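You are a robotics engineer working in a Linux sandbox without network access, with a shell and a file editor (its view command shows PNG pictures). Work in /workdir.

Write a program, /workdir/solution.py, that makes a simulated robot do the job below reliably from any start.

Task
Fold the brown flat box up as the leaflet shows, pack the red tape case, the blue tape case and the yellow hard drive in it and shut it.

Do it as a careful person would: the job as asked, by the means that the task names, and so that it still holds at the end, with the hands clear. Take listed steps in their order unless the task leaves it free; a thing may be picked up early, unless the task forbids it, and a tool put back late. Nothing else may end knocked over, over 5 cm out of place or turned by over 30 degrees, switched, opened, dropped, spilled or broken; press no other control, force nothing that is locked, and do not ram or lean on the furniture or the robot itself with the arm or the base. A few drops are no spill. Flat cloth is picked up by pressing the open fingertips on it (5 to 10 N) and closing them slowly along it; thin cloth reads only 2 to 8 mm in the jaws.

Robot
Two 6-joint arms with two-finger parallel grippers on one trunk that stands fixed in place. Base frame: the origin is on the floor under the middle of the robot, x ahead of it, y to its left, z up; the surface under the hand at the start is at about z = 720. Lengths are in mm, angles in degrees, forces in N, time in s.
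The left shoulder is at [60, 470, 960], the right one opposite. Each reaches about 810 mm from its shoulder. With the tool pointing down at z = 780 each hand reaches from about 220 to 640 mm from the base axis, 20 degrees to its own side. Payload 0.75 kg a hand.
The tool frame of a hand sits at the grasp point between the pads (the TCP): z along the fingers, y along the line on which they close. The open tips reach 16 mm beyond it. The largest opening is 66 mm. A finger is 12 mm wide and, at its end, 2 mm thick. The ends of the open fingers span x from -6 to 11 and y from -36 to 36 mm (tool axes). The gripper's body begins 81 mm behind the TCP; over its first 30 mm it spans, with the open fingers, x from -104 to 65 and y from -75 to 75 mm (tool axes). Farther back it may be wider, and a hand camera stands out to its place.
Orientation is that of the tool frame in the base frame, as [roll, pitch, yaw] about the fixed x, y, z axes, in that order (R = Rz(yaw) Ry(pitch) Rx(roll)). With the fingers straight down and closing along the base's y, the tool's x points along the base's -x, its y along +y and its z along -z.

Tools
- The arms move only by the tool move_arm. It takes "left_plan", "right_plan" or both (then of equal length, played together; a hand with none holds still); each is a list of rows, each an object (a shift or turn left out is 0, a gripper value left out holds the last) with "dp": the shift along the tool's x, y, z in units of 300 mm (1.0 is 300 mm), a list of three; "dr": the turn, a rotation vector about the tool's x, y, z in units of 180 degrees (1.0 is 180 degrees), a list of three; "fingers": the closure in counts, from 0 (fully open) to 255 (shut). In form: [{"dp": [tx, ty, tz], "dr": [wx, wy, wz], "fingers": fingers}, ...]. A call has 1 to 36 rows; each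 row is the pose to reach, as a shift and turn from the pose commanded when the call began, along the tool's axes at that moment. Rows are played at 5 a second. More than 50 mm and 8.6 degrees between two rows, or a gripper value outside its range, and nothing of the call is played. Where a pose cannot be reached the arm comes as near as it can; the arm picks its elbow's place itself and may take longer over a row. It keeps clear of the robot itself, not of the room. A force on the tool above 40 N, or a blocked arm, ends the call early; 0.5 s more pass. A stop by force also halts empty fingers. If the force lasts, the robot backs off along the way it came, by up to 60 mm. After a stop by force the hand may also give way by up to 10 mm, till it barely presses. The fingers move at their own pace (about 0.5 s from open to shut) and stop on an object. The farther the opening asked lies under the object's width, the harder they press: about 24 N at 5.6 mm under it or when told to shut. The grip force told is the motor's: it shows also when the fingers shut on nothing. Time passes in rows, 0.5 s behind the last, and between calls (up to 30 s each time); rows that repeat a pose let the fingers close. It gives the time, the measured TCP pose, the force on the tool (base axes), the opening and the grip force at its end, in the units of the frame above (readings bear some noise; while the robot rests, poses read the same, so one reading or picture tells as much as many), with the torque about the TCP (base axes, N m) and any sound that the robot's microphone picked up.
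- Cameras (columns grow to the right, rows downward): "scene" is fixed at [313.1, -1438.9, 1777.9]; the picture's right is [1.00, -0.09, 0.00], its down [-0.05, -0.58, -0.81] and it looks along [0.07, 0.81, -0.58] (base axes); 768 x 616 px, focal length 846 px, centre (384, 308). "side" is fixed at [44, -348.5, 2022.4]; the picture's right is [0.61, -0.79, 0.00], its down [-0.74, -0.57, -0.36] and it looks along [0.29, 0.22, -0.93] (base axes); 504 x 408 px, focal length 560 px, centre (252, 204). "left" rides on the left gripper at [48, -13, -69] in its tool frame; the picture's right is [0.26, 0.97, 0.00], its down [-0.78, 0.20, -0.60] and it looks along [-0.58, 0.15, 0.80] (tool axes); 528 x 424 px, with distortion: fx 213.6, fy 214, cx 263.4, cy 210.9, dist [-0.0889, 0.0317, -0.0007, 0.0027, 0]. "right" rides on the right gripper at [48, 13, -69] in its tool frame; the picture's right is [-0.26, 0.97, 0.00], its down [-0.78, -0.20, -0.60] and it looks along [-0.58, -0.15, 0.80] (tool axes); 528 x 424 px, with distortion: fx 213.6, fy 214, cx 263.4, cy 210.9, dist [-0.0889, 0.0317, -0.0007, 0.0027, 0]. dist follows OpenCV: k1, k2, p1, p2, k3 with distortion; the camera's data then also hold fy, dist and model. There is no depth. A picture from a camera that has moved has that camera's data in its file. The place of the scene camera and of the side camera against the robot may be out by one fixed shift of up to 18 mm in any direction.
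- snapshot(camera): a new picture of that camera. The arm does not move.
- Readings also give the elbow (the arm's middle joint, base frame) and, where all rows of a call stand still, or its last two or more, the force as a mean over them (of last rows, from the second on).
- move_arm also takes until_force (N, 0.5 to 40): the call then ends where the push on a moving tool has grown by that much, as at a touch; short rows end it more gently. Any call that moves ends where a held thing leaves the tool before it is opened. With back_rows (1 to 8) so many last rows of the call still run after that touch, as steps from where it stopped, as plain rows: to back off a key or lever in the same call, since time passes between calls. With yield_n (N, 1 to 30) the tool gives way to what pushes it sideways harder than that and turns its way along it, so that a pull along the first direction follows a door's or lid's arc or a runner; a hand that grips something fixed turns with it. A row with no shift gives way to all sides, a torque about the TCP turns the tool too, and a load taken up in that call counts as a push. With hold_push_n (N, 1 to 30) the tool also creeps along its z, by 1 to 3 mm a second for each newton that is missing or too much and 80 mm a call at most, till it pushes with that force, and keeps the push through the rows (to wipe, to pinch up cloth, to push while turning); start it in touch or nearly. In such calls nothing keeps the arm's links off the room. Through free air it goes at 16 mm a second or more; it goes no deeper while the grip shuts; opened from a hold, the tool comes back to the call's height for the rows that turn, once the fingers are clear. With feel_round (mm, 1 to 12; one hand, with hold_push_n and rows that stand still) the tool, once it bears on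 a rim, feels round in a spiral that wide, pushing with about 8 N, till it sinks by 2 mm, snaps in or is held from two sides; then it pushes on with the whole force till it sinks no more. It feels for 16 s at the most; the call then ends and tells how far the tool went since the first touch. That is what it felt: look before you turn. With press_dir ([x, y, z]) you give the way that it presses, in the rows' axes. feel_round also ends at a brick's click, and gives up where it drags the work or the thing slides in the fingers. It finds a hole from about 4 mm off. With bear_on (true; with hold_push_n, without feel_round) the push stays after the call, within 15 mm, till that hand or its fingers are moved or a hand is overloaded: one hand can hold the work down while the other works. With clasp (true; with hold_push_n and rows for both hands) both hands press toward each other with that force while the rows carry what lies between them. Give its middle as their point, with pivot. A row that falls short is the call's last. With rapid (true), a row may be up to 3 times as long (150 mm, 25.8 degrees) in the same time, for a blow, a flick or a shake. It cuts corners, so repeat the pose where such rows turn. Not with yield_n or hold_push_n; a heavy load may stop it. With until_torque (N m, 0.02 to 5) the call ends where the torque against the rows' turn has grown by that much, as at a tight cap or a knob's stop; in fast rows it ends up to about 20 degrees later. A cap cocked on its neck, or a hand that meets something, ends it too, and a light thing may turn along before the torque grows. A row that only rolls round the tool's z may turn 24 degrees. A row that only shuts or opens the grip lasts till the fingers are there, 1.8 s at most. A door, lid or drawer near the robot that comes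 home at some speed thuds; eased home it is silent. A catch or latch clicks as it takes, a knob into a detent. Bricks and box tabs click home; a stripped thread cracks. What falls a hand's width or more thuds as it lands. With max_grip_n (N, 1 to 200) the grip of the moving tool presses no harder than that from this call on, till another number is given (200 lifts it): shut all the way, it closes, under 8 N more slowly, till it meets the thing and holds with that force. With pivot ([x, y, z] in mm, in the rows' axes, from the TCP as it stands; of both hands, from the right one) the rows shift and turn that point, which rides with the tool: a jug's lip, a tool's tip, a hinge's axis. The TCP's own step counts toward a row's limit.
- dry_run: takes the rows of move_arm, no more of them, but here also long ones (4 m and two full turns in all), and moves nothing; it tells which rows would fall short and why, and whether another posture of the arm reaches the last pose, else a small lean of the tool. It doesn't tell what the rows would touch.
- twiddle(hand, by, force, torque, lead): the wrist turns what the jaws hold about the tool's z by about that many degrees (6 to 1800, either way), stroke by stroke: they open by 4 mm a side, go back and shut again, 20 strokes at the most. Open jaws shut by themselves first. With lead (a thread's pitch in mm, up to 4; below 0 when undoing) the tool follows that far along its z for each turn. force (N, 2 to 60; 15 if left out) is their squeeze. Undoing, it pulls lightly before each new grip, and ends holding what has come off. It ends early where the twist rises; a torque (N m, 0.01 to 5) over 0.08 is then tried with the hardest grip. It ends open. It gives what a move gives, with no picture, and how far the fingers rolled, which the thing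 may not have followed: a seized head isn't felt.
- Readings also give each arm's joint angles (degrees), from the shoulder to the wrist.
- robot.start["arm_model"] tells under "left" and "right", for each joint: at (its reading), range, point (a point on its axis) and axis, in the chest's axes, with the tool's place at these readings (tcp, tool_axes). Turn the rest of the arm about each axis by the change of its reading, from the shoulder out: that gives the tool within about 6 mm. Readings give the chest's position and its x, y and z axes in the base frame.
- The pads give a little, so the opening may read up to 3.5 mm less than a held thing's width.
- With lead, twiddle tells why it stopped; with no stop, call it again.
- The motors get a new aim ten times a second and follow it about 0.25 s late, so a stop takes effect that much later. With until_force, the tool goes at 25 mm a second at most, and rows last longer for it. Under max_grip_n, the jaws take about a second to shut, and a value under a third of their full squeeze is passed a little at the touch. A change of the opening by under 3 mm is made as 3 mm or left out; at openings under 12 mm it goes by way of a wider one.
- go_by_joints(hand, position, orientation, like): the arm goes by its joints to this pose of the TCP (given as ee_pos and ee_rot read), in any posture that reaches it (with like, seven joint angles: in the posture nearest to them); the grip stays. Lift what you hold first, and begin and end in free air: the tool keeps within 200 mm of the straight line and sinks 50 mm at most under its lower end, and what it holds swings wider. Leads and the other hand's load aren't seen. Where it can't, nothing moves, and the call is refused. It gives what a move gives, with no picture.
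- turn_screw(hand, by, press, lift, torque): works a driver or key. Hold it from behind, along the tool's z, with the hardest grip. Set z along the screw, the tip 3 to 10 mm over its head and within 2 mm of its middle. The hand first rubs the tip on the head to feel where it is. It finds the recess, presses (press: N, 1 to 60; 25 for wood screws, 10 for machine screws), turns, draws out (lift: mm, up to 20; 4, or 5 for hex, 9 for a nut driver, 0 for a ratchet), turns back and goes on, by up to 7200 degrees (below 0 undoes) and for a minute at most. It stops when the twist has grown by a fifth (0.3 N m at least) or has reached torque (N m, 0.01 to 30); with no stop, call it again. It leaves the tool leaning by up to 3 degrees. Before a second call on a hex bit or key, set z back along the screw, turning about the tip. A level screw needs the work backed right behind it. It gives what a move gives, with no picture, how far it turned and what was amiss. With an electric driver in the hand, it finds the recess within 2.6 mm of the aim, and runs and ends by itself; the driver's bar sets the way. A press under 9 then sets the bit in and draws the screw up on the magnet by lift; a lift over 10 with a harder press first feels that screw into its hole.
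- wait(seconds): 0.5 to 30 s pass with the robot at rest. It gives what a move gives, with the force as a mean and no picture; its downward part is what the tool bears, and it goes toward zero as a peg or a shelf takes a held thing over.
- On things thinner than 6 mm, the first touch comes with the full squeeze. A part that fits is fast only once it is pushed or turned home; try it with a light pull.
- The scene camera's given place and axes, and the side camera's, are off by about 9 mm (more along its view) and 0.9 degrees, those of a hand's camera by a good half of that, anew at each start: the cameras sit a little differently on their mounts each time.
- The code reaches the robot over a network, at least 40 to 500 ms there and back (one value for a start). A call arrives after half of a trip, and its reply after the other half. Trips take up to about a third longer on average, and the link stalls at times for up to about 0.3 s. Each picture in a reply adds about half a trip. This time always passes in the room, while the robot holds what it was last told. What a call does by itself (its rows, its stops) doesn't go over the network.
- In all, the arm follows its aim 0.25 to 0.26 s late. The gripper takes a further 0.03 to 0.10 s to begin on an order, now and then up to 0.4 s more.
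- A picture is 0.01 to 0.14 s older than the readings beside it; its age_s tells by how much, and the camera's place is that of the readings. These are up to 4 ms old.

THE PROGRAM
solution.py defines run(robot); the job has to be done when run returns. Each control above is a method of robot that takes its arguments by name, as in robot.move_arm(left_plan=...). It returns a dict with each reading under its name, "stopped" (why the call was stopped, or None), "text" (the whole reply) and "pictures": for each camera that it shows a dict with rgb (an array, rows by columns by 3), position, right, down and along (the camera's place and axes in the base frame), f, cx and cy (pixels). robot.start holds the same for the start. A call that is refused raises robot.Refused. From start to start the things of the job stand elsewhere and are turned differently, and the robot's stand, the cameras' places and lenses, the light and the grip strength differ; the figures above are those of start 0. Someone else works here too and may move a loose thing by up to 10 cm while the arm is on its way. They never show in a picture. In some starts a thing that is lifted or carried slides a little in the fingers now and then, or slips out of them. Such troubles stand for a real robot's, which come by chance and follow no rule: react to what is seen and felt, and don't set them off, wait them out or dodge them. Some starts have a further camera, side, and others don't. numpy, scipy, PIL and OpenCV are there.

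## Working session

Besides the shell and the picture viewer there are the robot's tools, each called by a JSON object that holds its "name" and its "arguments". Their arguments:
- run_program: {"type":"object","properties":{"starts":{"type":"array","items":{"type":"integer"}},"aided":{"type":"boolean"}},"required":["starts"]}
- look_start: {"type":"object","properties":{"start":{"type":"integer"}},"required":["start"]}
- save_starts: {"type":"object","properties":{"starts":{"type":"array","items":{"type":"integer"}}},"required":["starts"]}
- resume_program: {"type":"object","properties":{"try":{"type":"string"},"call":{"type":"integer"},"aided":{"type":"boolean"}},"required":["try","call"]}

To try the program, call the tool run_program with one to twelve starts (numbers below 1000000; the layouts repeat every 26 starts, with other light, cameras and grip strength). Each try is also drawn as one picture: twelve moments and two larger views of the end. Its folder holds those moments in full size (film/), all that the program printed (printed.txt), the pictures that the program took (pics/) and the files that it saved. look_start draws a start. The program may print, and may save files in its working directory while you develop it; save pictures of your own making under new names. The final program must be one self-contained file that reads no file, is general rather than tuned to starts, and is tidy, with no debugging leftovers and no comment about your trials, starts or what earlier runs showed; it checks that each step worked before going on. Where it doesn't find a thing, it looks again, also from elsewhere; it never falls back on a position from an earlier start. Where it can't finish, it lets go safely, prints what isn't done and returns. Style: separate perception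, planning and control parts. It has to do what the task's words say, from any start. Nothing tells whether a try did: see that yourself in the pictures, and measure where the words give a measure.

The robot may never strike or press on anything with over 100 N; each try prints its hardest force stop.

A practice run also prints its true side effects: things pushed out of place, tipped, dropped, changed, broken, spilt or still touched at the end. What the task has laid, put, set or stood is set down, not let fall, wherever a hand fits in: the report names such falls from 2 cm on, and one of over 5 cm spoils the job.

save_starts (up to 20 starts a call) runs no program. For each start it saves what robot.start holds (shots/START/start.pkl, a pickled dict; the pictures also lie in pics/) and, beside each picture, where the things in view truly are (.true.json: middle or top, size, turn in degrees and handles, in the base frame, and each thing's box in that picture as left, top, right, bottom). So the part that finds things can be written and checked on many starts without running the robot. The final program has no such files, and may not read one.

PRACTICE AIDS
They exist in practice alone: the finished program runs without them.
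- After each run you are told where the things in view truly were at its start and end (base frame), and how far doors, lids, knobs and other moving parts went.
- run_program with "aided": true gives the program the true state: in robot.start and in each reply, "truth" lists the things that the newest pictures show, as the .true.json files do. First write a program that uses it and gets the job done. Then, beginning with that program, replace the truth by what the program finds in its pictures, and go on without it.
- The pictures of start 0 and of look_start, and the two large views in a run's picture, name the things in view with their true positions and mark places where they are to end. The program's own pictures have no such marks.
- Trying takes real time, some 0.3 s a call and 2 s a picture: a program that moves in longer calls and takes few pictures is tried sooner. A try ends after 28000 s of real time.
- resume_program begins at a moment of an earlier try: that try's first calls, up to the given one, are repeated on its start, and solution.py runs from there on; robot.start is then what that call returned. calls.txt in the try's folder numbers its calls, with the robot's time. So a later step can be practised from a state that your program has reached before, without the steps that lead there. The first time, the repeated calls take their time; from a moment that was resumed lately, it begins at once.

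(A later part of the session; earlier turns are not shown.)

{"name": "run_program", "arguments": {"starts": [147,151,159,164,166,170,172,173,177,178,183,187]}}

```text
start 147: the program ran to its end; ended at 1849 s after 1004 calls; force stops 2, the hardest at 44 N; side effects: none; picture: runs/083_start147/film.png
truly, at the start (base frame, mm): brown flat box middle [400.0, -77.0, 721.0], turned -178.0 degrees; red tape case middle [481.0, 347.0, 740.0], turned 28.0 degrees; brown flat box inside top [400.0, -79.0, 723.0], turned -178.0 degrees; blue tape case middle [521.0, 272.0, 740.0], turned 28.0 degrees; yellow hard drive middle [561.0, 197.0, 740.0], turned 28.0 degrees; brown flat box right side middle [277.0, -81.0, 721.0], turned to 0.0 degrees (shut 90.0, open 0.0); brown flat box right front ear middle [274.0, 19.0, 721.0], turned to -0.0 degrees (shut 90.0, open 0.0); brown flat box front wall middle [397.0, 21.0, 721.0], turned to -0.0 degrees (shut 90.0, open 0.0); brown flat box right back ear middle [280.0, -179.0, 721.0], turned to 0.0 degrees (shut 90.0, open 0.0); brown flat box wall top middle [397.0, 46.0, 721.0], turned to -0.0 degrees (shut 90.0, open 0.0); small work board middle [521.0, 272.0, 726.0], turned 28.0 degrees; brown flat box inner wall middle [396.0, 70.0, 721.0], turned to 0.0 degrees (shut 90.0, open 0.0); brown flat box back wall middle [403.0, -176.0, 721.0], turned to -0.0 degrees (shut 90.0, open 0.0); brown flat box right lid wing middle [293.0, -275.0, 721.0], turned to 0.0 degrees (shut 90.0, open 0.0); brown flat box left side middle [523.0, -74.0, 721.0], turned to 0.0 degrees (shut 90.0, open 0.0); brown flat box left front ear middle [520.0, 26.0, 721.0], turned to -0.0 degrees (shut 90.0, open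 0.0)
truly, at the end (base frame, mm): brown flat box inside top [407.0, -3.0, 723.0], turned -177.0 degrees; red synthesiser plug middle [541.0, -414.0, 727.0], turned -90.0 degrees; red synthesiser plug middle [541.0, -456.0, 727.0], turned -90.0 degrees; small work board middle [521.0, 272.0, 726.0], turned 28.0 degrees; blue synthesiser plug middle [541.0, -498.0, 727.0], turned -90.0 degrees; blue synthesiser plug middle [541.0, -540.0, 727.0], turned -90.0 degrees; yellow synthesiser plug middle [541.0, -582.0, 727.0], turned -90.0 degrees; brown flat box wall top middle [403.0, 72.0, 765.0], turned to 82.8 degrees (shut 90.0, open 0.0); brown flat box front wall middle [403.0, 76.0, 743.0], turned to 89.4 degrees (shut 90.0, open 0.0); brown flat box back wall middle [411.0, -79.0, 743.0], turned to 87.2 degrees (shut 90.0, open 0.0); yellow synthesiser plug middle [541.0, -624.0, 727.0], turned -90.0 degrees; brown flat box inner wall middle [403.0, 68.0, 744.0], turned to 96.2 degrees (shut 90.0, open 0.0); brown flat box lid flap middle [403.0, 64.0, 741.0], turned to 84.2 degrees (shut 90.0, open 0.0)
truly, parts that move: brown flat box right side turns from 90 (shut) to 0 (open) degrees: 0 at the start, 0 to 159.4 on the way, 90.5 at the end; brown flat box right front ear turns from 90 (shut) to 0 (open) degrees: -0 at the start, -74.7 to 161.8 on the way, 89.6 at the end; brown flat box front wall turns from 90 (shut) to 0 (open) degrees: -0 at the start, -1.8 to 90.4 on the way, 89.4 at the end; brown flat box right back ear turns from 90 (shut) to 0 (open) degrees: 0 at the start, -74.7 to 169.8 on the way, 89.4 at the end; brown flat box wall top turns from 90 (shut) to 0 (open) degrees: -0 at the start, -0 to 120.5 on the way, 82.8 at the end; brown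 flat box inner wall turns from 90 (shut) to 0 (open) degrees: 0 at the start, -1.1 to 109.3 on the way, 96.2 at the end; brown flat box back wall turns from 90 (shut) to 0 (open) degrees: -0 at the start, -7.5 to 90.7 on the way, 87.2 at the end; brown flat box right lid wing turns from 90 (shut) to 0 (open) degrees: 0 at the start, 0 to 162.3 on the way, 89.6 at the end
Done: look round.
fold the right side up: a move ended early: stopped in row 1 (right hand): the force on the tool passed its limit at 40 N (the readings are from after the stop); the commanded pose is now the measured one
Done: fold the sides up.
Done: turn the ears in.
the top: a move ended early: stopped in row 6 (left hand): the force on the tool passed its limit at 44 N (the readings are from after the stop); the commanded pose is now the measured one
Done: lock the front wall.
Done: bend the lid's flaps.
Done: square the back ears.
Done: raise the back wall.
Done: pack the box.
Done: shut the box.
The box is folded, packed and shut.

start 151: the program ran to its end; ended at 1703 s after 1178 calls; force stops 0; side effects: none; picture: runs/083_start151/film.png
truly, at the start (base frame, mm): brown flat box middle [463.0, -100.0, 721.0], turned -176.0 degrees; red tape case middle [480.0, 297.0, 740.0], turned 11.0 degrees; brown flat box inside top [463.0, -102.0, 723.0], turned -176.0 degrees; blue tape case middle [497.0, 214.0, 740.0], turned 11.0 degrees; yellow hard drive middle [513.0, 130.0, 740.0], turned 11.0 degrees; brown flat box right side middle [340.0, -109.0, 721.0], turned to 0.0 degrees (shut 90.0, open 0.0); brown flat box right back ear middle [347.0, -207.0, 721.0], turned to 0.0 degrees (shut 90.0, open 0.0); brown flat box back wall middle [470.0, -198.0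, 721.0], turned to -0.0 degrees (shut 90.0, open 0.0); small work board middle [497.0, 214.0, 726.0], turned 11.0 degrees; brown flat box front wall middle [456.0, -2.0, 721.0], turned to -0.0 degrees (shut 90.0, open 0.0); brown flat box right front ear middle [333.0, -9.0, 721.0], turned to -0.0 degrees (shut 90.0, open 0.0); brown flat box wall top middle [454.0, 22.0, 721.0], turned to -0.0 degrees (shut 90.0, open 0.0); brown flat box inner wall middle [452.0, 47.0, 721.0], turned to 0.0 degrees (shut 90.0, open 0.0); brown flat box right lid wing middle [364.0, -302.0, 721.0], turned to 0.0 degrees (shut 90.0, open 0.0); brown flat box left side middle [585.0, -92.0, 721.0], turned to 0.0 degrees (shut 90.0, open 0.0); brown flat box lid middle [476.0, -291.0, 721.0], turned to 0.0 degrees (shut 90.0, open 0.0)
truly, at the end (base frame, mm): brown flat box middle [362.0, -102.0, 721.0], turned -169.0 degrees; brown flat box inside top [363.0, -104.0, 723.0], turned -169.0 degrees; brown flat box right back ear middle [301.0, -189.0, 743.0], turned to 89.4 degrees (shut 90.0, open 0.0); brown flat box back wall middle [377.0, -178.0, 743.0], turned to 87.2 degrees (shut 90.0, open 0.0); red synthesiser plug middle [491.0, -464.0, 727.0], turned -90.0 degrees; red synthesiser plug middle [491.0, -506.0, 727.0], turned -90.0 degrees; brown flat box right lid wing middle [269.0, -125.0, 745.0], turned to 92.2 degrees (shut 90.0, open 0.0); blue synthesiser plug middle [491.0, -548.0, 727.0], turned -90.0 degrees; brown flat box right side middle [263.0, -121.0, 743.0], turned to 90.0 degrees (shut 90.0, open 0.0); brown flat box lid middle [364.0, -109.0, 761.0], turned to 95.4 degrees (shut 90.0, open 0.0); small work board middle [497.0, 214.0, 726.0], turned 11.0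 degrees; blue synthesiser plug middle [491.0, -590.0, 727.0], turned -90.0 degrees; yellow synthesiser plug middle [491.0, -632.0, 727.0], turned -90.0 degrees; brown flat box left lid wing middle [459.0, -89.0, 745.0], turned to 90.5 degrees (shut 90.0, open 0.0); brown flat box left side middle [462.0, -83.0, 743.0], turned to 89.7 degrees (shut 90.0, open 0.0); brown flat box wall top middle [349.0, -30.0, 764.0], turned to 92.8 degrees (shut 90.0, open 0.0)
truly, parts that move: brown flat box right side turns from 90 (shut) to 0 (open) degrees: 0 at the start, 0 to 158.7 on the way, 90 at the end; brown flat box right back ear turns from 90 (shut) to 0 (open) degrees: 0 at the start, -72.5 to 167.9 on the way, 89.4 at the end; brown flat box back wall turns from 90 (shut) to 0 (open) degrees: -0 at the start, -0.3 to 90.6 on the way, 87.2 at the end; brown flat box front wall turns from 90 (shut) to 0 (open) degrees: -0 at the start, -0.2 to 91 on the way, 89.4 at the end; brown flat box right front ear turns from 90 (shut) to 0 (open) degrees: -0 at the start, -72.5 to 163.3 on the way, 89.5 at the end; brown flat box wall top turns from 90 (shut) to 0 (open) degrees: -0 at the start, -0 to 121.9 on the way, 92.8 at the end; brown flat box inner wall turns from 90 (shut) to 0 (open) degrees: 0 at the start, -2.6 to 107.1 on the way, 87.8 at the end; brown flat box right lid wing turns from 90 (shut) to 0 (open) degrees: 0 at the start, 0 to 155.3 on the way, 92.2 at the end
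Done: look round.
Done: fold the sides up.
Done: turn the ears in.
Done: lock the front wall.
Done: bend the lid's flaps.
Done: square the back ears.
Done: raise the back wall.
Done: pack the box.
Done: shut the box.
The box is folded, packed and shut.

start 159: the program ran to its end; ended at 1378 s after 896 calls; force stops 0; side effects: none; picture: runs/083_start159/film.png
truly, at the start (base frame, mm): brown flat box middle [396.0, -86.0, 721.0], turned 165.0 degrees; red tape case middle [419.0, 315.0, 740.0], turned 68.0 degrees; brown flat box inside top [395.0, -87.0, 723.0], turned 165.0 degrees; blue tape case middle [498.0, 284.0, 740.0], turned 68.0 degrees; yellow hard drive middle [576.0, 252.0, 740.0], turned 68.0 degrees; small work board middle [498.0, 284.0, 726.0], turned 68.0 degrees; brown flat box right side middle [277.0, -54.0, 721.0], turned to 0.0 degrees (shut 90.0, open 0.0); brown flat box right back ear middle [252.0, -149.0, 721.0], turned to 0.0 degrees (shut 90.0, open 0.0); brown flat box inner wall middle [433.0, 57.0, 721.0], turned to 0.0 degrees (shut 90.0, open 0.0); brown flat box right front ear middle [302.0, 43.0, 721.0], turned to -0.0 degrees (shut 90.0, open 0.0); brown flat box back wall middle [371.0, -181.0, 721.0], turned to -0.0 degrees (shut 90.0, open 0.0); brown flat box wall top middle [427.0, 34.0, 721.0], turned to -0.0 degrees (shut 90.0, open 0.0); brown flat box front wall middle [421.0, 9.0, 721.0], turned to -0.0 degrees (shut 90.0, open 0.0); brown flat box right lid wing middle [237.0, -245.0, 721.0], turned to 0.0 degrees (shut 90.0, open 0.0); brown flat box lid middle [347.0, -271.0, 721.0], turned to 0.0 degrees (shut 90.0, open 0.0); brown flat box left side middle [515.0, -117.0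, 721.0], turned to 0.0 degrees (shut 90.0, open 0.0)
truly, at the end (base frame, mm): brown flat box middle [404.0, -26.0, 721.0], turned -172.0 degrees; brown flat box inside top [404.0, -28.0, 723.0], turned -172.0 degrees; red synthesiser plug middle [441.0, -414.0, 727.0], turned -90.0 degrees; red synthesiser plug middle [441.0, -456.0, 727.0], turned -90.0 degrees; blue synthesiser plug middle [441.0, -498.0, 727.0], turned -90.0 degrees; blue synthesiser plug middle [441.0, -540.0, 727.0], turned -90.0 degrees; small work board middle [498.0, 284.0, 726.0], turned 68.0 degrees; red synthesiser lead middle [580.0, -435.0, 723.0]; green synthesiser plug middle [441.0, -666.0, 727.0], turned -90.0 degrees; brown flat box back wall middle [414.0, -103.0, 743.0], turned to 87.2 degrees (shut 90.0, open 0.0); blue synthesiser lead middle [580.0, -519.0, 723.0]; brown flat box wall top middle [394.0, 47.0, 765.0], turned to 84.1 degrees (shut 90.0, open 0.0); green synthesiser plug middle [441.0, -708.0, 727.0], turned -90.0 degrees; brown flat box right lid wing middle [308.0, -44.0, 745.0], turned to 90.1 degrees (shut 90.0, open 0.0); brown flat box front wall middle [393.0, 50.0, 743.0], turned to 89.3 degrees (shut 90.0, open 0.0); yellow synthesiser lead middle [580.0, -603.0, 723.0]
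truly, parts that move: brown flat box right side turns from 90 (shut) to 0 (open) degrees: 0 at the start, 0 to 158.3 on the way, 91.1 at the end; brown flat box right back ear turns from 90 (shut) to 0 (open) degrees: 0 at the start, -71 to 168.9 on the way, 89.4 at the end; brown flat box inner wall turns from 90 (shut) to 0 (open) degrees: 0 at the start, -1.3 to 107.4 on the way, 95 at the end; brown flat box right front ear turns from 90 (shut) to 0 (open) degrees: -0 at the start, -71 to 165.7 on the way, 89.6 at the end; brown flat box back wall turns from 90 (shut) to 0 (open) degrees: -0 at the start, -7.4 to 90.7 on the way, 87.2 at the end; brown flat box wall top turns from 90 (shut) to 0 (open) degrees: -0 at the start, -0 to 115.9 on the way, 84.1 at the end; brown flat box front wall turns from 90 (shut) to 0 (open) degrees: -0 at the start, -2.2 to 90.6 on the way, 89.3 at the end; brown flat box right lid wing turns from 90 (shut) to 0 (open) degrees: 0 at the start, 0 to 160.9 on the way, 90.1 at the end
Done: look round.
Done: fold the sides up.
Done: turn the ears in.
Done: lock the front wall.
Done: bend the lid's flaps.
Done: square the back ears.
Done: raise the back wall.
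carrying the red tape case: a move ended early: stopped in row 10 (left hand): the held thing left the tool; the commanded pose is now the measured one
Done: pack the box.
Done: shut the box.
The box is folded, packed and shut.

start 164: the program ran to its end; ended at 1321 s after 872 calls; force stops 2, the hardest at 40 N; side effects: none; picture: runs/083_start164/film.png
truly, at the start (base frame, mm): brown flat box middle [451.0, -119.0, 721.0], turned -178.0 degrees; red tape case middle [480.0, 190.0, 740.0], turned -114.0 degrees; brown flat box inside top [451.0, -121.0, 723.0], turned -178.0 degrees; blue tape case middle [402.0, 225.0, 740.0], turned -114.0 degrees; yellow hard drive middle [325.0, 260.0, 740.0], turned -114.0 degrees; small work board middle [402.0, 225.0, 726.0], turned -114.0 degrees; brown flat box right side middle [328.0, -123.0, 721.0], turned to 0.0 degrees (shut 90.0, open 0.0); brown flat box right back ear middle [331.0, -220.0, 721.0], turned to 0.0 degrees (shut 90.0, open 0.0); brown flat box right front ear middle [325.0, -22.0, 721.0], turned to -0.0 degrees (shut 90.0, open 0.0); brown flat box inner wall middle [447.0, 28.0, 721.0], turned to 0.0 degrees (shut 90.0, open 0.0); brown flat box back wall middle [454.0, -217.0, 721.0], turned to -0.0 degrees (shut 90.0, open 0.0); brown flat box front wall middle [448.0, -21.0, 721.0], turned to -0.0 degrees (shut 90.0, open 0.0); brown flat box wall top middle [448.0, 4.0, 721.0], turned to -0.0 degrees (shut 90.0, open 0.0); brown flat box right lid wing middle [343.0, -316.0, 721.0], turned to 0.0 degrees (shut 90.0, open 0.0); brown flat box lid middle [456.0, -310.0, 721.0], turned to 0.0 degrees (shut 90.0, open 0.0); brown flat box left side middle [574.0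, -116.0, 721.0], turned to 0.0 degrees (shut 90.0, open 0.0)
truly, at the end (base frame, mm): brown flat box middle [388.0, -29.0, 721.0], turned -174.0 degrees; brown flat box inside top [388.0, -31.0, 723.0], turned -174.0 degrees; small work board middle [402.0, 225.0, 726.0], turned -114.0 degrees; red synthesiser plug middle [491.0, -464.0, 727.0], turned -90.0 degrees; red synthesiser plug middle [491.0, -506.0, 727.0], turned -90.0 degrees; blue synthesiser plug middle [491.0, -548.0, 727.0], turned -90.0 degrees; blue synthesiser plug middle [491.0, -590.0, 727.0], turned -90.0 degrees; brown flat box right back ear middle [319.0, -111.0, 743.0], turned to 89.4 degrees (shut 90.0, open 0.0); brown flat box back wall middle [396.0, -107.0, 743.0], turned to 87.2 degrees (shut 90.0, open 0.0); yellow synthesiser plug middle [491.0, -632.0, 727.0], turned -90.0 degrees; brown flat box wall top middle [380.0, 44.0, 765.0], turned to 82.6 degrees (shut 90.0, open 0.0); yellow synthesiser plug middle [491.0, -674.0, 727.0], turned -90.0 degrees; brown flat box front wall middle [380.0, 47.0, 743.0], turned to 89.4 degrees (shut 90.0, open 0.0); brown flat box right lid wing middle [292.0, -45.0, 745.0], turned to 89.9 degrees (shut 90.0, open 0.0); red synthesiser lead middle [630.0, -485.0, 723.0]; brown flat box inner wall middle [381.0, 40.0, 744.0], turned to 96.4 degrees (shut 90.0, open 0.0)
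truly, parts that move: brown flat box right side turns from 90 (shut) to 0 (open) degrees: 0 at the start, 0 to 158.8 on the way, 90 at the end; brown flat box right back ear turns from 90 (shut) to 0 (open) degrees: 0 at the start, -72.7 to 164.7 on the way, 89.4 at the end; brown flat box right front ear turns from 90 (shut) to 0 (open) degrees: -0 at the start, -72.7 to 162.5 on the way, 89.6 at the end; brown flat box inner wall turns from 90 (shut) to 0 (open) degrees: 0 at the start, -2.5 to 109 on the way, 96.4 at the end; brown flat box back wall turns from 90 (shut) to 0 (open) degrees: -0 at the start, -6.7 to 90.6 on the way, 87.2 at the end; brown flat box front wall turns from 90 (shut) to 0 (open) degrees: -0 at the start, -0.2 to 91.1 on the way, 89.4 at the end; brown flat box wall top turns from 90 (shut) to 0 (open) degrees: -0 at the start, -0 to 122.6 on the way, 82.6 at the end; brown flat box right lid wing turns from 90 (shut) to 0 (open) degrees: 0 at the start, 0 to 160.6 on the way, 89.9 at the end
Done: look round.
the right side: a move ended early: stopped in row 10 (right hand): the force on the tool passed its limit at 40 N (the readings are from after the stop); the commanded pose is now the measured one
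Done: fold the sides up.
Done: turn the ears in.
lock the front wall: a move ended early: stopped in row 6 (right hand): the force on the tool passed its limit at 40 N (the readings are from after the stop); the commanded pose is now the measured one
Done: lock the front wall.
Done: bend the lid's flaps.
Done: square the back ears.
Done: raise the back wall.
Done: pack the box.
Done: shut the box.
The box is folded, packed and shut.

start 166: the program ran to its end; ended at 1386 s after 946 calls; force stops 1, the hardest at 40 N; side effects: none; picture: runs/083_start166/film.png
truly, at the start (base frame, mm): brown flat box middle [404.0, -102.0, 721.0], turned 166.0 degrees; red tape case middle [444.0, 204.0, 740.0], turned -114.0 degrees; brown flat box inside top [404.0, -104.0, 723.0], turned 166.0 degrees; blue tape case middle [366.0, 239.0, 740.0], turned -114.0 degrees; yellow hard drive middle [289.0, 274.0, 740.0], turned -114.0 degrees; brown flat box right side middle [285.0, -73.0, 721.0], turned to 0.0 degrees (shut 90.0, open 0.0); brown flat box right front ear middle [309.0, 25.0, 721.0], turned to -0.0 degrees (shut 90.0, open 0.0); small work board middle [366.0, 239.0, 726.0], turned -114.0 degrees; brown flat box right back ear middle [261.0, -167.0, 721.0], turned to 0.0 degrees (shut 90.0, open 0.0); brown flat box front wall middle [428.0, -7.0, 721.0], turned to -0.0 degrees (shut 90.0, open 0.0); brown flat box back wall middle [381.0, -198.0, 721.0], turned to -0.0 degrees (shut 90.0, open 0.0); brown flat box wall top middle [434.0, 17.0, 721.0], turned to -0.0 degrees (shut 90.0, open 0.0); brown flat box inner wall middle [440.0, 41.0, 721.0], turned to 0.0 degrees (shut 90.0, open 0.0); brown flat box right lid wing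 middle [248.0, -263.0, 721.0], turned to 0.0 degrees (shut 90.0, open 0.0); brown flat box lid middle [358.0, -288.0, 721.0], turned to 0.0 degrees (shut 90.0, open 0.0); brown flat box left side middle [524.0, -132.0, 721.0], turned to 0.0 degrees (shut 90.0, open 0.0)
truly, at the end (base frame, mm): brown flat box middle [333.0, 8.0, 721.0], turned -157.0 degrees; red tape case middle [293.0, -45.0, 731.0], turned -68.0 degrees; brown flat box inside top [334.0, 6.0, 723.0], turned -157.0 degrees; blue tape case middle [394.0, -2.0, 731.0], turned -66.0 degrees; yellow hard drive middle [346.0, -20.0, 731.0], turned -67.0 degrees; red synthesiser plug middle [441.0, -414.0, 727.0], turned -90.0 degrees; red synthesiser plug middle [441.0, -456.0, 727.0], turned -90.0 degrees; blue synthesiser plug middle [441.0, -498.0, 727.0], turned -90.0 degrees; small work board middle [366.0, 239.0, 726.0], turned -114.0 degrees; blue synthesiser plug middle [441.0, -540.0, 727.0], turned -90.0 degrees; yellow synthesiser plug middle [441.0, -582.0, 727.0], turned -90.0 degrees; yellow synthesiser plug middle [441.0, -624.0, 727.0], turned -90.0 degrees; red synthesiser lead middle [580.0, -435.0, 723.0]; brown flat box wall top middle [304.0, 75.0, 765.0], turned to 88.2 degrees (shut 90.0, open 0.0); brown flat box right back ear middle [291.0, -90.0, 743.0], turned to 89.4 degrees (shut 90.0, open 0.0); green synthesiser plug middle [441.0, -666.0, 727.0], turned -90.0 degrees
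truly, parts that move: brown flat box right side turns from 90 (shut) to 0 (open) degrees: 0 at the start, 0 to 157.8 on the way, 90.2 at the end; brown flat box right front ear turns from 90 (shut) to 0 (open) degrees: -0 at the start, -69.4 to 162.5 on the way, 89.6 at the end; brown flat box right back ear turns from 90 (shut) to 0 (open) degrees: 0 at the start, -69.4 to 163.3 on the way, 89.4 at the end; brown flat box front wall turns from 90 (shut) to 0 (open) degrees: -0 at the start, -1.3 to 90.7 on the way, 89.3 at the end; brown flat box back wall turns from 90 (shut) to 0 (open) degrees: -0 at the start, -0.5 to 90.7 on the way, 87.2 at the end; brown flat box wall top turns from 90 (shut) to 0 (open) degrees: -0 at the start, -0 to 122.5 on the way, 88.2 at the end; brown flat box inner wall turns from 90 (shut) to 0 (open) degrees: 0 at the start, -1.4 to 109 on the way, 91 at the end; brown flat box right lid wing turns from 90 (shut) to 0 (open) degrees: 0 at the start, 0 to 156.9 on the way, 90.4 at the end
Done: look round.
the left side: a move ended early: stopped in row 1 (right hand): the force on the tool passed its limit at 40 N (the readings are from after the stop); the commanded pose is now the measured one
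Done: fold the sides up.
Done: turn the ears in.
Done: lock the front wall.
Done: bend the lid's flaps.
Done: square the back ears.
Done: raise the back wall.
Done: pack the box.
Done: shut the box.
The box is folded, packed and shut.

start 170: the program ran to its end; ended at 1249 s after 939 calls; force stops 0; side effects: none; picture: runs/083_start170/film.png
truly, at the start (base frame, mm): brown flat box middle [405.0, -250.0, 721.0], turned 150.0 degrees; red tape case middle [459.0, 49.0, 740.0], turned -118.0 degrees; brown flat box inside top [404.0, -252.0, 723.0], turned 150.0 degrees; blue tape case middle [384.0, 89.0, 740.0], turned -118.0 degrees; yellow hard drive middle [309.0, 128.0, 740.0], turned -118.0 degrees; small work board middle [384.0, 89.0, 726.0], turned -118.0 degrees; brown flat box back wall middle [355.0, -335.0, 721.0], turned to -0.0 degrees (shut 90.0, open 0.0); brown flat box front wall middle [454.0, -165.0, 721.0], turned to -0.0 degrees (shut 90.0, open 0.0); brown flat box right side middle [298.0, -188.0, 721.0], turned to 0.0 degrees (shut 90.0, open 0.0); brown flat box wall top middle [467.0, -144.0, 721.0], turned to -0.0 degrees (shut 90.0, open 0.0); brown flat box left side middle [511.0, -312.0, 721.0], turned to 0.0 degrees (shut 90.0, open 0.0); brown flat box right back ear middle [250.0, -273.0, 721.0], turned to 0.0 degrees (shut 90.0, open 0.0); brown flat box right front ear middle [349.0, -102.0, 721.0], turned to -0.0 degrees (shut 90.0, open 0.0); brown flat box inner wall middle [479.0, -123.0, 721.0], turned to 0.0 degrees (shut 90.0, open 0.0); brown flat box left back ear middle [462.0, -396.0, 721.0], turned to 0.0 degrees (shut 90.0, open 0.0); brown flat box left front ear middle [562.0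, -225.0, 721.0], turned to -0.0 degrees (shut 90.0, open 0.0)
truly, at the end (base frame, mm): brown flat box middle [345.0, -162.0, 721.0], turned 173.0 degrees; red tape case middle [291.0, -154.0, 731.0], turned -100.0 degrees; brown flat box inside top [345.0, -164.0, 723.0], turned 173.0 degrees; blue tape case middle [401.0, -174.0, 731.0], turned -97.0 degrees; yellow hard drive middle [346.0, -161.0, 731.0], turned -96.0 degrees; brown flat box back wall middle [335.0, -239.0, 743.0], turned to 87.2 degrees (shut 90.0, open 0.0); brown flat box right back ear middle [259.0, -225.0, 743.0], turned to 89.4 degrees (shut 90.0, open 0.0); brown flat box left back ear middle [412.0, -244.0, 743.0], turned to 89.4 degrees (shut 90.0, open 0.0); brown flat box lid middle [344.0, -169.0, 761.0], turned to 95.4 degrees (shut 90.0, open 0.0); red synthesiser plug middle [441.0, -564.0, 727.0], turned -90.0 degrees; brown flat box right lid wing middle [249.0, -155.0, 745.0], turned to 93.5 degrees (shut 90.0, open 0.0); brown flat box right side middle [244.0, -149.0, 743.0], turned to 90.3 degrees (shut 90.0, open 0.0); brown flat box left lid wing middle [440.0, -179.0, 745.0], turned to 90.0 degrees (shut 90.0, open 0.0); brown flat box left side middle [445.0, -174.0, 743.0], turned to 90.7 degrees (shut 90.0, open 0.0); red synthesiser plug middle [441.0, -606.0, 727.0], turned -90.0 degrees; brown flat box wall top middle [354.0, -89.0, 765.0], turned to 86.4 degrees (shut 90.0, open 0.0)
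truly, parts that move: brown flat box back wall turns from 90 (shut) to 0 (open) degrees: -0 at the start, -0.6 to 90.6 on the way, 87.2 at the end; brown flat box front wall turns from 90 (shut) to 0 (open) degrees: -0 at the start, -0.7 to 90.6 on the way, 89.3 at the end; brown flat box right side turns from 90 (shut) to 0 (open) degrees: 0 at the start, 0 to 161.2 on the way, 90.3 at the end; brown flat box wall top turns from 90 (shut) to 0 (open) degrees: -0 at the start, -0.4 to 122.1 on the way, 86.4 at the end; brown flat box left side turns from 90 (shut) to 0 (open) degrees: 0 at the start, 0 to 156.9 on the way, 90.7 at the end; brown flat box right back ear turns from 90 (shut) to 0 (open) degrees: 0 at the start, -78.9 to 172 on the way, 89.4 at the end; brown flat box right front ear turns from 90 (shut) to 0 (open) degrees: -0 at the start, -78.9 to 159.9 on the way, 89.6 at the end; brown flat box inner wall turns from 90 (shut) to 0 (open) degrees: 0 at the start, -1.1 to 109.3 on the way, 92.7 at the end
Done: look round.
Done: fold the sides up.
Done: turn the ears in.
Done: lock the front wall.
Done: bend the lid's flaps.
Done: square the back ears.
Done: raise the back wall.
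Done: pack the box.
Done: shut the box.
The box is folded, packed and shut.

start 172: the program ran to its end; ended at 1251 s after 836 calls; force stops 0; side effects: none; picture: runs/083_start172/film.png
truly, at the start (base frame, mm): brown flat box middle [397.0, -71.0, 721.0], turned 173.0 degrees; red tape case middle [386.0, 207.0, 740.0], turned 113.0 degrees; brown flat box inside top [397.0, -73.0, 723.0], turned 173.0 degrees; blue tape case middle [464.0, 240.0, 740.0], turned 113.0 degrees; yellow hard drive middle [542.0, 273.0, 740.0], turned 113.0 degrees; brown flat box right side middle [275.0, -56.0, 721.0], turned to 0.0 degrees (shut 90.0, open 0.0); brown flat box right back ear middle [263.0, -152.0, 721.0], turned to 0.0 degrees (shut 90.0, open 0.0); brown flat box right front ear middle [288.0, 44.0, 721.0], turned to -0.0 degrees (shut 90.0, open 0.0); brown flat box back wall middle [385.0, -169.0, 721.0], turned to -0.0 degrees (shut 90.0, open 0.0); brown flat box front wall middle [409.0, 26.0, 721.0], turned to -0.0 degrees (shut 90.0, open 0.0); brown flat box wall top middle [413.0, 51.0, 721.0], turned to -0.0 degrees (shut 90.0, open 0.0); brown flat box inner wall middle [416.0, 75.0, 721.0], turned to 0.0 degrees (shut 90.0, open 0.0); brown flat box right lid wing middle [260.0, -249.0, 721.0], turned to 0.0 degrees (shut 90.0, open 0.0); brown flat box lid middle [373.0, -261.0, 721.0], turned to 0.0 degrees (shut 90.0, open 0.0); brown flat box left side middle [519.0, -87.0, 721.0], turned to 0.0 degrees (shut 90.0, open 0.0); small work board middle [464.0, 240.0, 726.0], turned 113.0 degrees
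truly, at the end (base frame, mm): brown flat box middle [367.0, -64.0, 721.0], turned -165.0 degrees; brown flat box inside top [367.0, -66.0, 723.0], turned -165.0 degrees; red synthesiser plug middle [441.0, -464.0, 727.0], turned -90.0 degrees; red synthesiser plug middle [441.0, -506.0, 727.0], turned -90.0 degrees; blue synthesiser plug middle [441.0, -548.0, 727.0], turned -90.0 degrees; brown flat box right back ear middle [312.0, -155.0, 743.0], turned to 89.4 degrees (shut 90.0, open 0.0); small work board middle [464.0, 240.0, 726.0], turned 113.0 degrees; blue synthesiser plug middle [441.0, -590.0, 727.0], turned -90.0 degrees; brown flat box back wall middle [387.0, -139.0, 743.0], turned to 87.2 degrees (shut 90.0, open 0.0); yellow synthesiser plug middle [441.0, -632.0, 727.0], turned -90.0 degrees; brown flat box right lid wing middle [275.0, -94.0, 745.0], turned to 90.3 degrees (shut 90.0, open 0.0); red synthesiser lead middle [580.0, -485.0, 723.0]; brown flat box right side middle [269.0, -91.0, 743.0], turned to 90.5 degrees (shut 90.0, open 0.0); brown flat box lid middle [369.0, -71.0, 761.0], turned to 95.4 degrees (shut 90.0, open 0.0); yellow synthesiser plug middle [441.0, -674.0, 727.0], turned -90.0 degrees; blue synthesiser lead middle [580.0, -569.0, 723.0]
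truly, parts that move: brown flat box right side turns from 90 (shut) to 0 (open) degrees: 0 at the start, 0 to 159.9 on the way, 90.5 at the end; brown flat box right back ear turns from 90 (shut) to 0 (open) degrees: 0 at the start, -76.3 to 163.9 on the way, 89.4 at the end; brown flat box right front ear turns from 90 (shut) to 0 (open) degrees: -0 at the start, -76.3 to 162.4 on the way, 89.6 at the end; brown flat box back wall turns from 90 (shut) to 0 (open) degrees: -0 at the start, -0.5 to 90.6 on the way, 87.2 at the end; brown flat box front wall turns from 90 (shut) to 0 (open) degrees: -0 at the start, -0.4 to 91.3 on the way, 89.4 at the end; brown flat box wall top turns from 90 (shut) to 0 (open) degrees: -0 at the start, -0.4 to 120.7 on the way, 95 at the end; brown flat box inner wall turns from 90 (shut) to 0 (open) degrees: 0 at the start, -1.2 to 107.7 on the way, 84.1 at the end; brown flat box right lid wing turns from 90 (shut) to 0 (open) degrees: 0 at the start, 0 to 160.9 on the way, 90.3 at the end
Done: look round.
Done: fold the sides up.
Done: turn the ears in.
Done: lock the front wall.
Done: bend the lid's flaps.
Done: square the back ears.
Done: raise the back wall.
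Done: pack the box.
Done: shut the box.
The box is folded, packed and shut.

start 173: the program ran to its end; ended at 1290 s after 922 calls; force stops 0; side effects: none; picture: runs/083_start173/film.png
truly, at the start (base frame, mm): brown flat box middle [400.0, -77.0, 721.0], turned -178.0 degrees; red tape case middle [481.0, 347.0, 740.0], turned 28.0 degrees; brown flat box inside top [400.0, -79.0, 723.0], turned -178.0 degrees; blue tape case middle [521.0, 272.0, 740.0], turned 28.0 degrees; yellow hard drive middle [561.0, 197.0, 740.0], turned 28.0 degrees; brown flat box right side middle [277.0, -81.0, 721.0], turned to 0.0 degrees (shut 90.0, open 0.0); brown flat box right front ear middle [274.0, 19.0, 721.0], turned to -0.0 degrees (shut 90.0, open 0.0); brown flat box front wall middle [397.0, 21.0, 721.0], turned to -0.0 degrees (shut 90.0, open 0.0); brown flat box right back ear middle [280.0, -179.0, 721.0], turned to 0.0 degrees (shut 90.0, open 0.0); brown flat box wall top middle [397.0, 46.0, 721.0], turned to -0.0 degrees (shut 90.0, open 0.0); brown flat box inner wall middle [396.0, 70.0, 721.0], turned to 0.0 degrees (shut 90.0, open 0.0); brown flat box back wall middle [403.0, -176.0, 721.0], turned to -0.0 degrees (shut 90.0, open 0.0); small work board middle [521.0, 272.0, 726.0], turned 28.0 degrees; brown flat box right lid wing middle [293.0, -275.0, 721.0], turned to 0.0 degrees (shut 90.0, open 0.0); brown flat box left side middle [523.0, -74.0, 721.0], turned to 0.0 degrees (shut 90.0, open 0.0); brown flat box left front ear middle [520.0, 26.0, 721.0], turned to -0.0 degrees (shut 90.0, open 0.0)
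truly, at the end (base frame, mm): brown flat box middle [363.0, 42.0, 721.0], turned -171.0 degrees; brown flat box inside top [363.0, 40.0, 723.0], turned -171.0 degrees; red synthesiser plug middle [541.0, -414.0, 727.0], turned -90.0 degrees; brown flat box wall top middle [352.0, 114.0, 765.0], turned to 85.9 degrees (shut 90.0, open 0.0); red synthesiser plug middle [541.0, -456.0, 727.0], turned -90.0 degrees; small work board middle [521.0, 272.0, 726.0], turned 28.0 degrees; blue synthesiser plug middle [541.0, -498.0, 727.0], turned -90.0 degrees; brown flat box front wall middle [351.0, 118.0, 743.0], turned to 89.4 degrees (shut 90.0, open 0.0); brown flat box inner wall middle [352.0, 111.0, 744.0], turned to 94.2 degrees (shut 90.0, open 0.0); blue synthesiser plug middle [541.0, -540.0, 727.0], turned -90.0 degrees; brown flat box lid flap middle [353.0, 107.0, 741.0], turned to 82.7 degrees (shut 90.0, open 0.0); yellow synthesiser plug middle [541.0, -582.0, 727.0], turned -90.0 degrees; yellow synthesiser plug middle [541.0, -624.0, 727.0], turned -90.0 degrees; brown flat box lid middle [364.0, 35.0, 761.0], turned to 95.4 degrees (shut 90.0, open 0.0); brown flat box right back ear middle [298.0, -43.0, 743.0], turned to 89.4 degrees (shut 90.0, open 0.0)
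truly, parts that move: brown flat box right side turns from 90 (shut) to 0 (open) degrees: 0 at the start, 0 to 160.6 on the way, 90.2 at the end; brown flat box right front ear turns from 90 (shut) to 0 (open) degrees: -0 at the start, -78.5 to 162.2 on the way, 89.6 at the end; brown flat box front wall turns from 90 (shut) to 0 (open) degrees: -0 at the start, -0.2 to 90.5 on the way, 89.4 at the end; brown flat box right back ear turns from 90 (shut) to 0 (open) degrees: 0 at the start, -78.5 to 164.2 on the way, 89.4 at the end; brown flat box wall top turns from 90 (shut) to 0 (open) degrees: -0 at the start, -0 to 121 on the way, 85.9 at the end; brown flat box inner wall turns from 90 (shut) to 0 (open) degrees: 0 at the start, -1.3 to 109 on the way, 94.2 at the end; brown flat box back wall turns from 90 (shut) to 0 (open) degrees: -0 at the start, -0.7 to 90.6 on the way, 87.2 at the end; brown flat box right lid wing turns from 90 (shut) to 0 (open) degrees: 0 at the start, 0 to 161.9 on the way, 90 at the end
Done: look round.
Done: fold the sides up.
Done: turn the ears in.
Done: lock the front wall.
Done: bend the lid's flaps.
Done: square the back ears.
Done: raise the back wall.
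Done: pack the box.
Done: shut the box.
The box is folded, packed and shut.

start 177: the program ran to its end; ended at 1335 s after 982 calls; force stops 2, the hardest at 46 N; side effects: none; picture: runs/083_start177/film.png
truly, at the start (base frame, mm): brown flat box middle [463.0, -101.0, 721.0], turned -176.0 degrees; red tape case middle [481.0, 297.0, 740.0], turned 11.0 degrees; brown flat box inside top [463.0, -102.0, 723.0], turned -176.0 degrees; blue tape case middle [497.0, 214.0, 740.0], turned 11.0 degrees; yellow hard drive middle [513.0, 130.0, 740.0], turned 11.0 degrees; brown flat box right side middle [340.0, -109.0, 721.0], turned to 0.0 degrees (shut 90.0, open 0.0); brown flat box front wall middle [456.0, -3.0, 721.0], turned to -0.0 degrees (shut 90.0, open 0.0); brown flat box right front ear middle [333.0, -9.0, 721.0], turned to -0.0 degrees (shut 90.0, open 0.0); brown flat box wall top middle [454.0, 22.0, 721.0], turned to -0.0 degrees (shut 90.0, open 0.0); brown flat box back wall middle [470.0, -199.0, 721.0], turned to -0.0 degrees (shut 90.0, open 0.0); brown flat box right back ear middle [347.0, -207.0, 721.0], turned to 0.0 degrees (shut 90.0, open 0.0); brown flat box inner wall middle [452.0, 47.0, 721.0], turned to 0.0 degrees (shut 90.0, open 0.0); brown flat box left side middle [585.0, -92.0, 721.0], turned to 0.0 degrees (shut 90.0, open 0.0); brown flat box left front ear middle [578.0, 8.0, 721.0], turned to -0.0 degrees (shut 90.0, open 0.0); brown flat box left back ear middle [592.0, -189.0, 721.0], turned to 0.0 degrees (shut 90.0, open 0.0); brown flat box lid middle [476.0, -291.0, 721.0], turned to 0.0 degrees (shut 90.0, open 0.0)
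truly, at the end (base frame, mm): brown flat box middle [352.0, -67.0, 721.0], turned -165.0 degrees; brown flat box inside top [352.0, -69.0, 723.0], turned -165.0 degrees; red synthesiser plug middle [491.0, -464.0, 727.0], turned -90.0 degrees; brown flat box right back ear middle [296.0, -158.0, 743.0], turned to 89.4 degrees (shut 90.0, open 0.0); red synthesiser plug middle [491.0, -506.0, 727.0], turned -90.0 degrees; brown flat box back wall middle [372.0, -142.0, 743.0], turned to 87.2 degrees (shut 90.0, open 0.0); blue synthesiser plug middle [491.0, -548.0, 727.0], turned -90.0 degrees; small work board middle [497.0, 214.0, 726.0], turned 11.0 degrees; blue synthesiser plug middle [491.0, -590.0, 727.0], turned -90.0 degrees; brown flat box right lid wing middle [260.0, -97.0, 745.0], turned to 92.9 degrees (shut 90.0, open 0.0); brown flat box right side middle [254.0, -93.0, 743.0], turned to 90.5 degrees (shut 90.0, open 0.0); brown flat box lid middle [354.0, -74.0, 761.0], turned to 95.4 degrees (shut 90.0, open 0.0); red synthesiser lead middle [630.0, -485.0, 723.0]
truly, parts that move: brown flat box right side turns from 90 (shut) to 0 (open) degrees: 0 at the start, 0 to 157.6 on the way, 90.5 at the end; brown flat box front wall turns from 90 (shut) to 0 (open) degrees: -0 at the start, -0.7 to 90.7 on the way, 89.3 at the end; brown flat box right front ear turns from 90 (shut) to 0 (open) degrees: -0 at the start, -69.4 to 166.1 on the way, 89.6 at the end; brown flat box wall top turns from 90 (shut) to 0 (open) degrees: -0 at the start, -0.4 to 120.1 on the way, 92.6 at the end; brown flat box back wall turns from 90 (shut) to 0 (open) degrees: -0 at the start, -0.7 to 90.6 on the way, 87.2 at the end; brown flat box right back ear turns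 from 90 (shut) to 0 (open) degrees: 0 at the start, -69.4 to 169.4 on the way, 89.4 at the end; brown flat box inner wall turns from 90 (shut) to 0 (open) degrees: 0 at the start, -1.1 to 109.2 on the way, 86.4 at the end; brown flat box left side turns from 90 (shut) to 0 (open) degrees: 0 at the start, 0 to 148.3 on the way, 89.7 at the end
Done: look round.
the right side: a move ended early: stopped in row 9 (right hand): the force on the tool passed its limit at 46 N (the readings are from after the stop); the commanded pose is now the measured one
Done: fold the sides up.
Done: turn the ears in.
lock the front wall: a move ended early: stopped in row 1 (left hand): the force on the tool passed its limit at 40 N (the readings are from after the stop); the commanded pose is now the measured one
Done: lock the front wall.
Done: bend the lid's flaps.
Done: square the back ears.
Done: raise the back wall.
Done: pack the box.
Done: shut the box.
The box is folded, packed and shut.

start 178: the program ran to its end; ended at 1457 s after 899 calls; force stops 0; side effects: none; picture: runs/083_start178/film.png
truly, at the start (base frame, mm): brown flat box middle [468.0, -128.0, 721.0], turned -173.0 degrees; red tape case middle [394.0, 308.0, 740.0], turned 24.0 degrees; brown flat box inside top [468.0, -130.0, 723.0], turned -173.0 degrees; blue tape case middle [428.0, 230.0, 740.0], turned 24.0 degrees; yellow hard drive middle [462.0, 152.0, 740.0], turned 24.0 degrees; small work board middle [428.0, 230.0, 726.0], turned 24.0 degrees; brown flat box right front ear middle [333.0, -44.0, 721.0], turned to -0.0 degrees (shut 90.0, open 0.0); brown flat box right side middle [345.0, -144.0, 721.0], turned to 0.0 degrees (shut 90.0, open 0.0); brown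 flat box front wall middle [455.0, -31.0, 721.0], turned to -0.0 degrees (shut 90.0, open 0.0); brown flat box wall top middle [452.0, -6.0, 721.0], turned to -0.0 degrees (shut 90.0, open 0.0); brown flat box right back ear middle [358.0, -240.0, 721.0], turned to 0.0 degrees (shut 90.0, open 0.0); brown flat box inner wall middle [449.0, 18.0, 721.0], turned to 0.0 degrees (shut 90.0, open 0.0); brown flat box back wall middle [480.0, -226.0, 721.0], turned to -0.0 degrees (shut 90.0, open 0.0); brown flat box right lid wing middle [380.0, -335.0, 721.0], turned to 0.0 degrees (shut 90.0, open 0.0); brown flat box left front ear middle [577.0, -13.0, 721.0], turned to -0.0 degrees (shut 90.0, open 0.0); brown flat box left side middle [590.0, -113.0, 721.0], turned to 0.0 degrees (shut 90.0, open 0.0)
truly, at the end (base frame, mm): brown flat box inside top [390.0, -64.0, 723.0], turned -167.0 degrees; red synthesiser plug middle [491.0, -464.0, 727.0], turned -90.0 degrees; small work board middle [428.0, 230.0, 726.0], turned 24.0 degrees; red synthesiser plug middle [491.0, -506.0, 727.0], turned -90.0 degrees; brown flat box right back ear middle [331.0, -152.0, 743.0], turned to 89.3 degrees (shut 90.0, open 0.0); blue synthesiser plug middle [491.0, -548.0, 727.0], turned -90.0 degrees; brown flat box back wall middle [407.0, -138.0, 743.0], turned to 87.2 degrees (shut 90.0, open 0.0); blue synthesiser plug middle [491.0, -590.0, 727.0], turned -90.0 degrees; brown flat box right lid wing middle [297.0, -89.0, 745.0], turned to 91.1 degrees (shut 90.0, open 0.0); brown flat box right side middle [291.0, -85.0, 743.0], turned to 89.8 degrees (shut 90.0, open 0.0); yellow synthesiser plug middle [491.0, -632.0, 727.0], turned -90.0 degrees; brown flat box lid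 middle [391.0, -69.0, 761.0], turned to 95.4 degrees (shut 90.0, open 0.0); yellow synthesiser plug middle [491.0, -674.0, 727.0], turned -90.0 degrees; red synthesiser lead middle [630.0, -485.0, 723.0]
truly, parts that move: brown flat box right front ear turns from 90 (shut) to 0 (open) degrees: -0 at the start, -72.6 to 164.5 on the way, 89.6 at the end; brown flat box right side turns from 90 (shut) to 0 (open) degrees: 0 at the start, 0 to 158.8 on the way, 89.8 at the end; brown flat box front wall turns from 90 (shut) to 0 (open) degrees: -0 at the start, -0.8 to 90.6 on the way, 89.3 at the end; brown flat box wall top turns from 90 (shut) to 0 (open) degrees: -0 at the start, -0.4 to 118.1 on the way, 89.2 at the end; brown flat box right back ear turns from 90 (shut) to 0 (open) degrees: 0 at the start, -72.6 to 164.6 on the way, 89.3 at the end; brown flat box inner wall turns from 90 (shut) to 0 (open) degrees: 0 at the start, -1.2 to 107.8 on the way, 89.9 at the end; brown flat box back wall turns from 90 (shut) to 0 (open) degrees: -0 at the start, -0.2 to 90.6 on the way, 87.2 at the end; brown flat box right lid wing turns from 90 (shut) to 0 (open) degrees: 0 at the start, 0 to 160 on the way, 91.1 at the end
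Done: look round.
Done: fold the sides up.
Done: turn the ears in.
Done: lock the front wall.
Done: bend the lid's flaps.
Done: square the back ears.
Done: raise the back wall.
Done: pack the box.
Done: shut the box.
The box is folded, packed and shut.

start 183: the program ran to its end; ended at 1075 s after 800 calls; force stops 1, the hardest at 40 N; side effects: none; picture: runs/083_start183/film.png
truly, at the start (base frame, mm): brown flat box middle [421.0, -96.0, 721.0], turned 174.0 degrees; red tape case middle [362.0, 358.0, 740.0], turned 25.0 degrees; brown flat box inside top [421.0, -98.0, 723.0], turned 174.0 degrees; blue tape case middle [398.0, 281.0, 740.0], turned 25.0 degrees; yellow hard drive middle [434.0, 204.0, 740.0], turned 25.0 degrees; small work board middle [398.0, 281.0, 726.0], turned 25.0 degrees; brown flat box right side middle [298.0, -84.0, 721.0], turned to 0.0 degrees (shut 90.0, open 0.0); brown flat box inner wall middle [436.0, 51.0, 721.0], turned to 0.0 degrees (shut 90.0, open 0.0); brown flat box right front ear middle [309.0, 16.0, 721.0], turned to -0.0 degrees (shut 90.0, open 0.0); brown flat box wall top middle [433.0, 27.0, 721.0], turned to -0.0 degrees (shut 90.0, open 0.0); brown flat box right back ear middle [289.0, -181.0, 721.0], turned to 0.0 degrees (shut 90.0, open 0.0); brown flat box front wall middle [431.0, 2.0, 721.0], turned to -0.0 degrees (shut 90.0, open 0.0); brown flat box back wall middle [411.0, -194.0, 721.0], turned to -0.0 degrees (shut 90.0, open 0.0); brown flat box left front ear middle [553.0, -9.0, 721.0], turned to -0.0 degrees (shut 90.0, open 0.0); brown flat box right lid wing middle [289.0, -278.0, 721.0], turned to 0.0 degrees (shut 90.0, open 0.0); brown flat box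 left side middle [543.0, -108.0, 721.0], turned to 0.0 degrees (shut 90.0, open 0.0)
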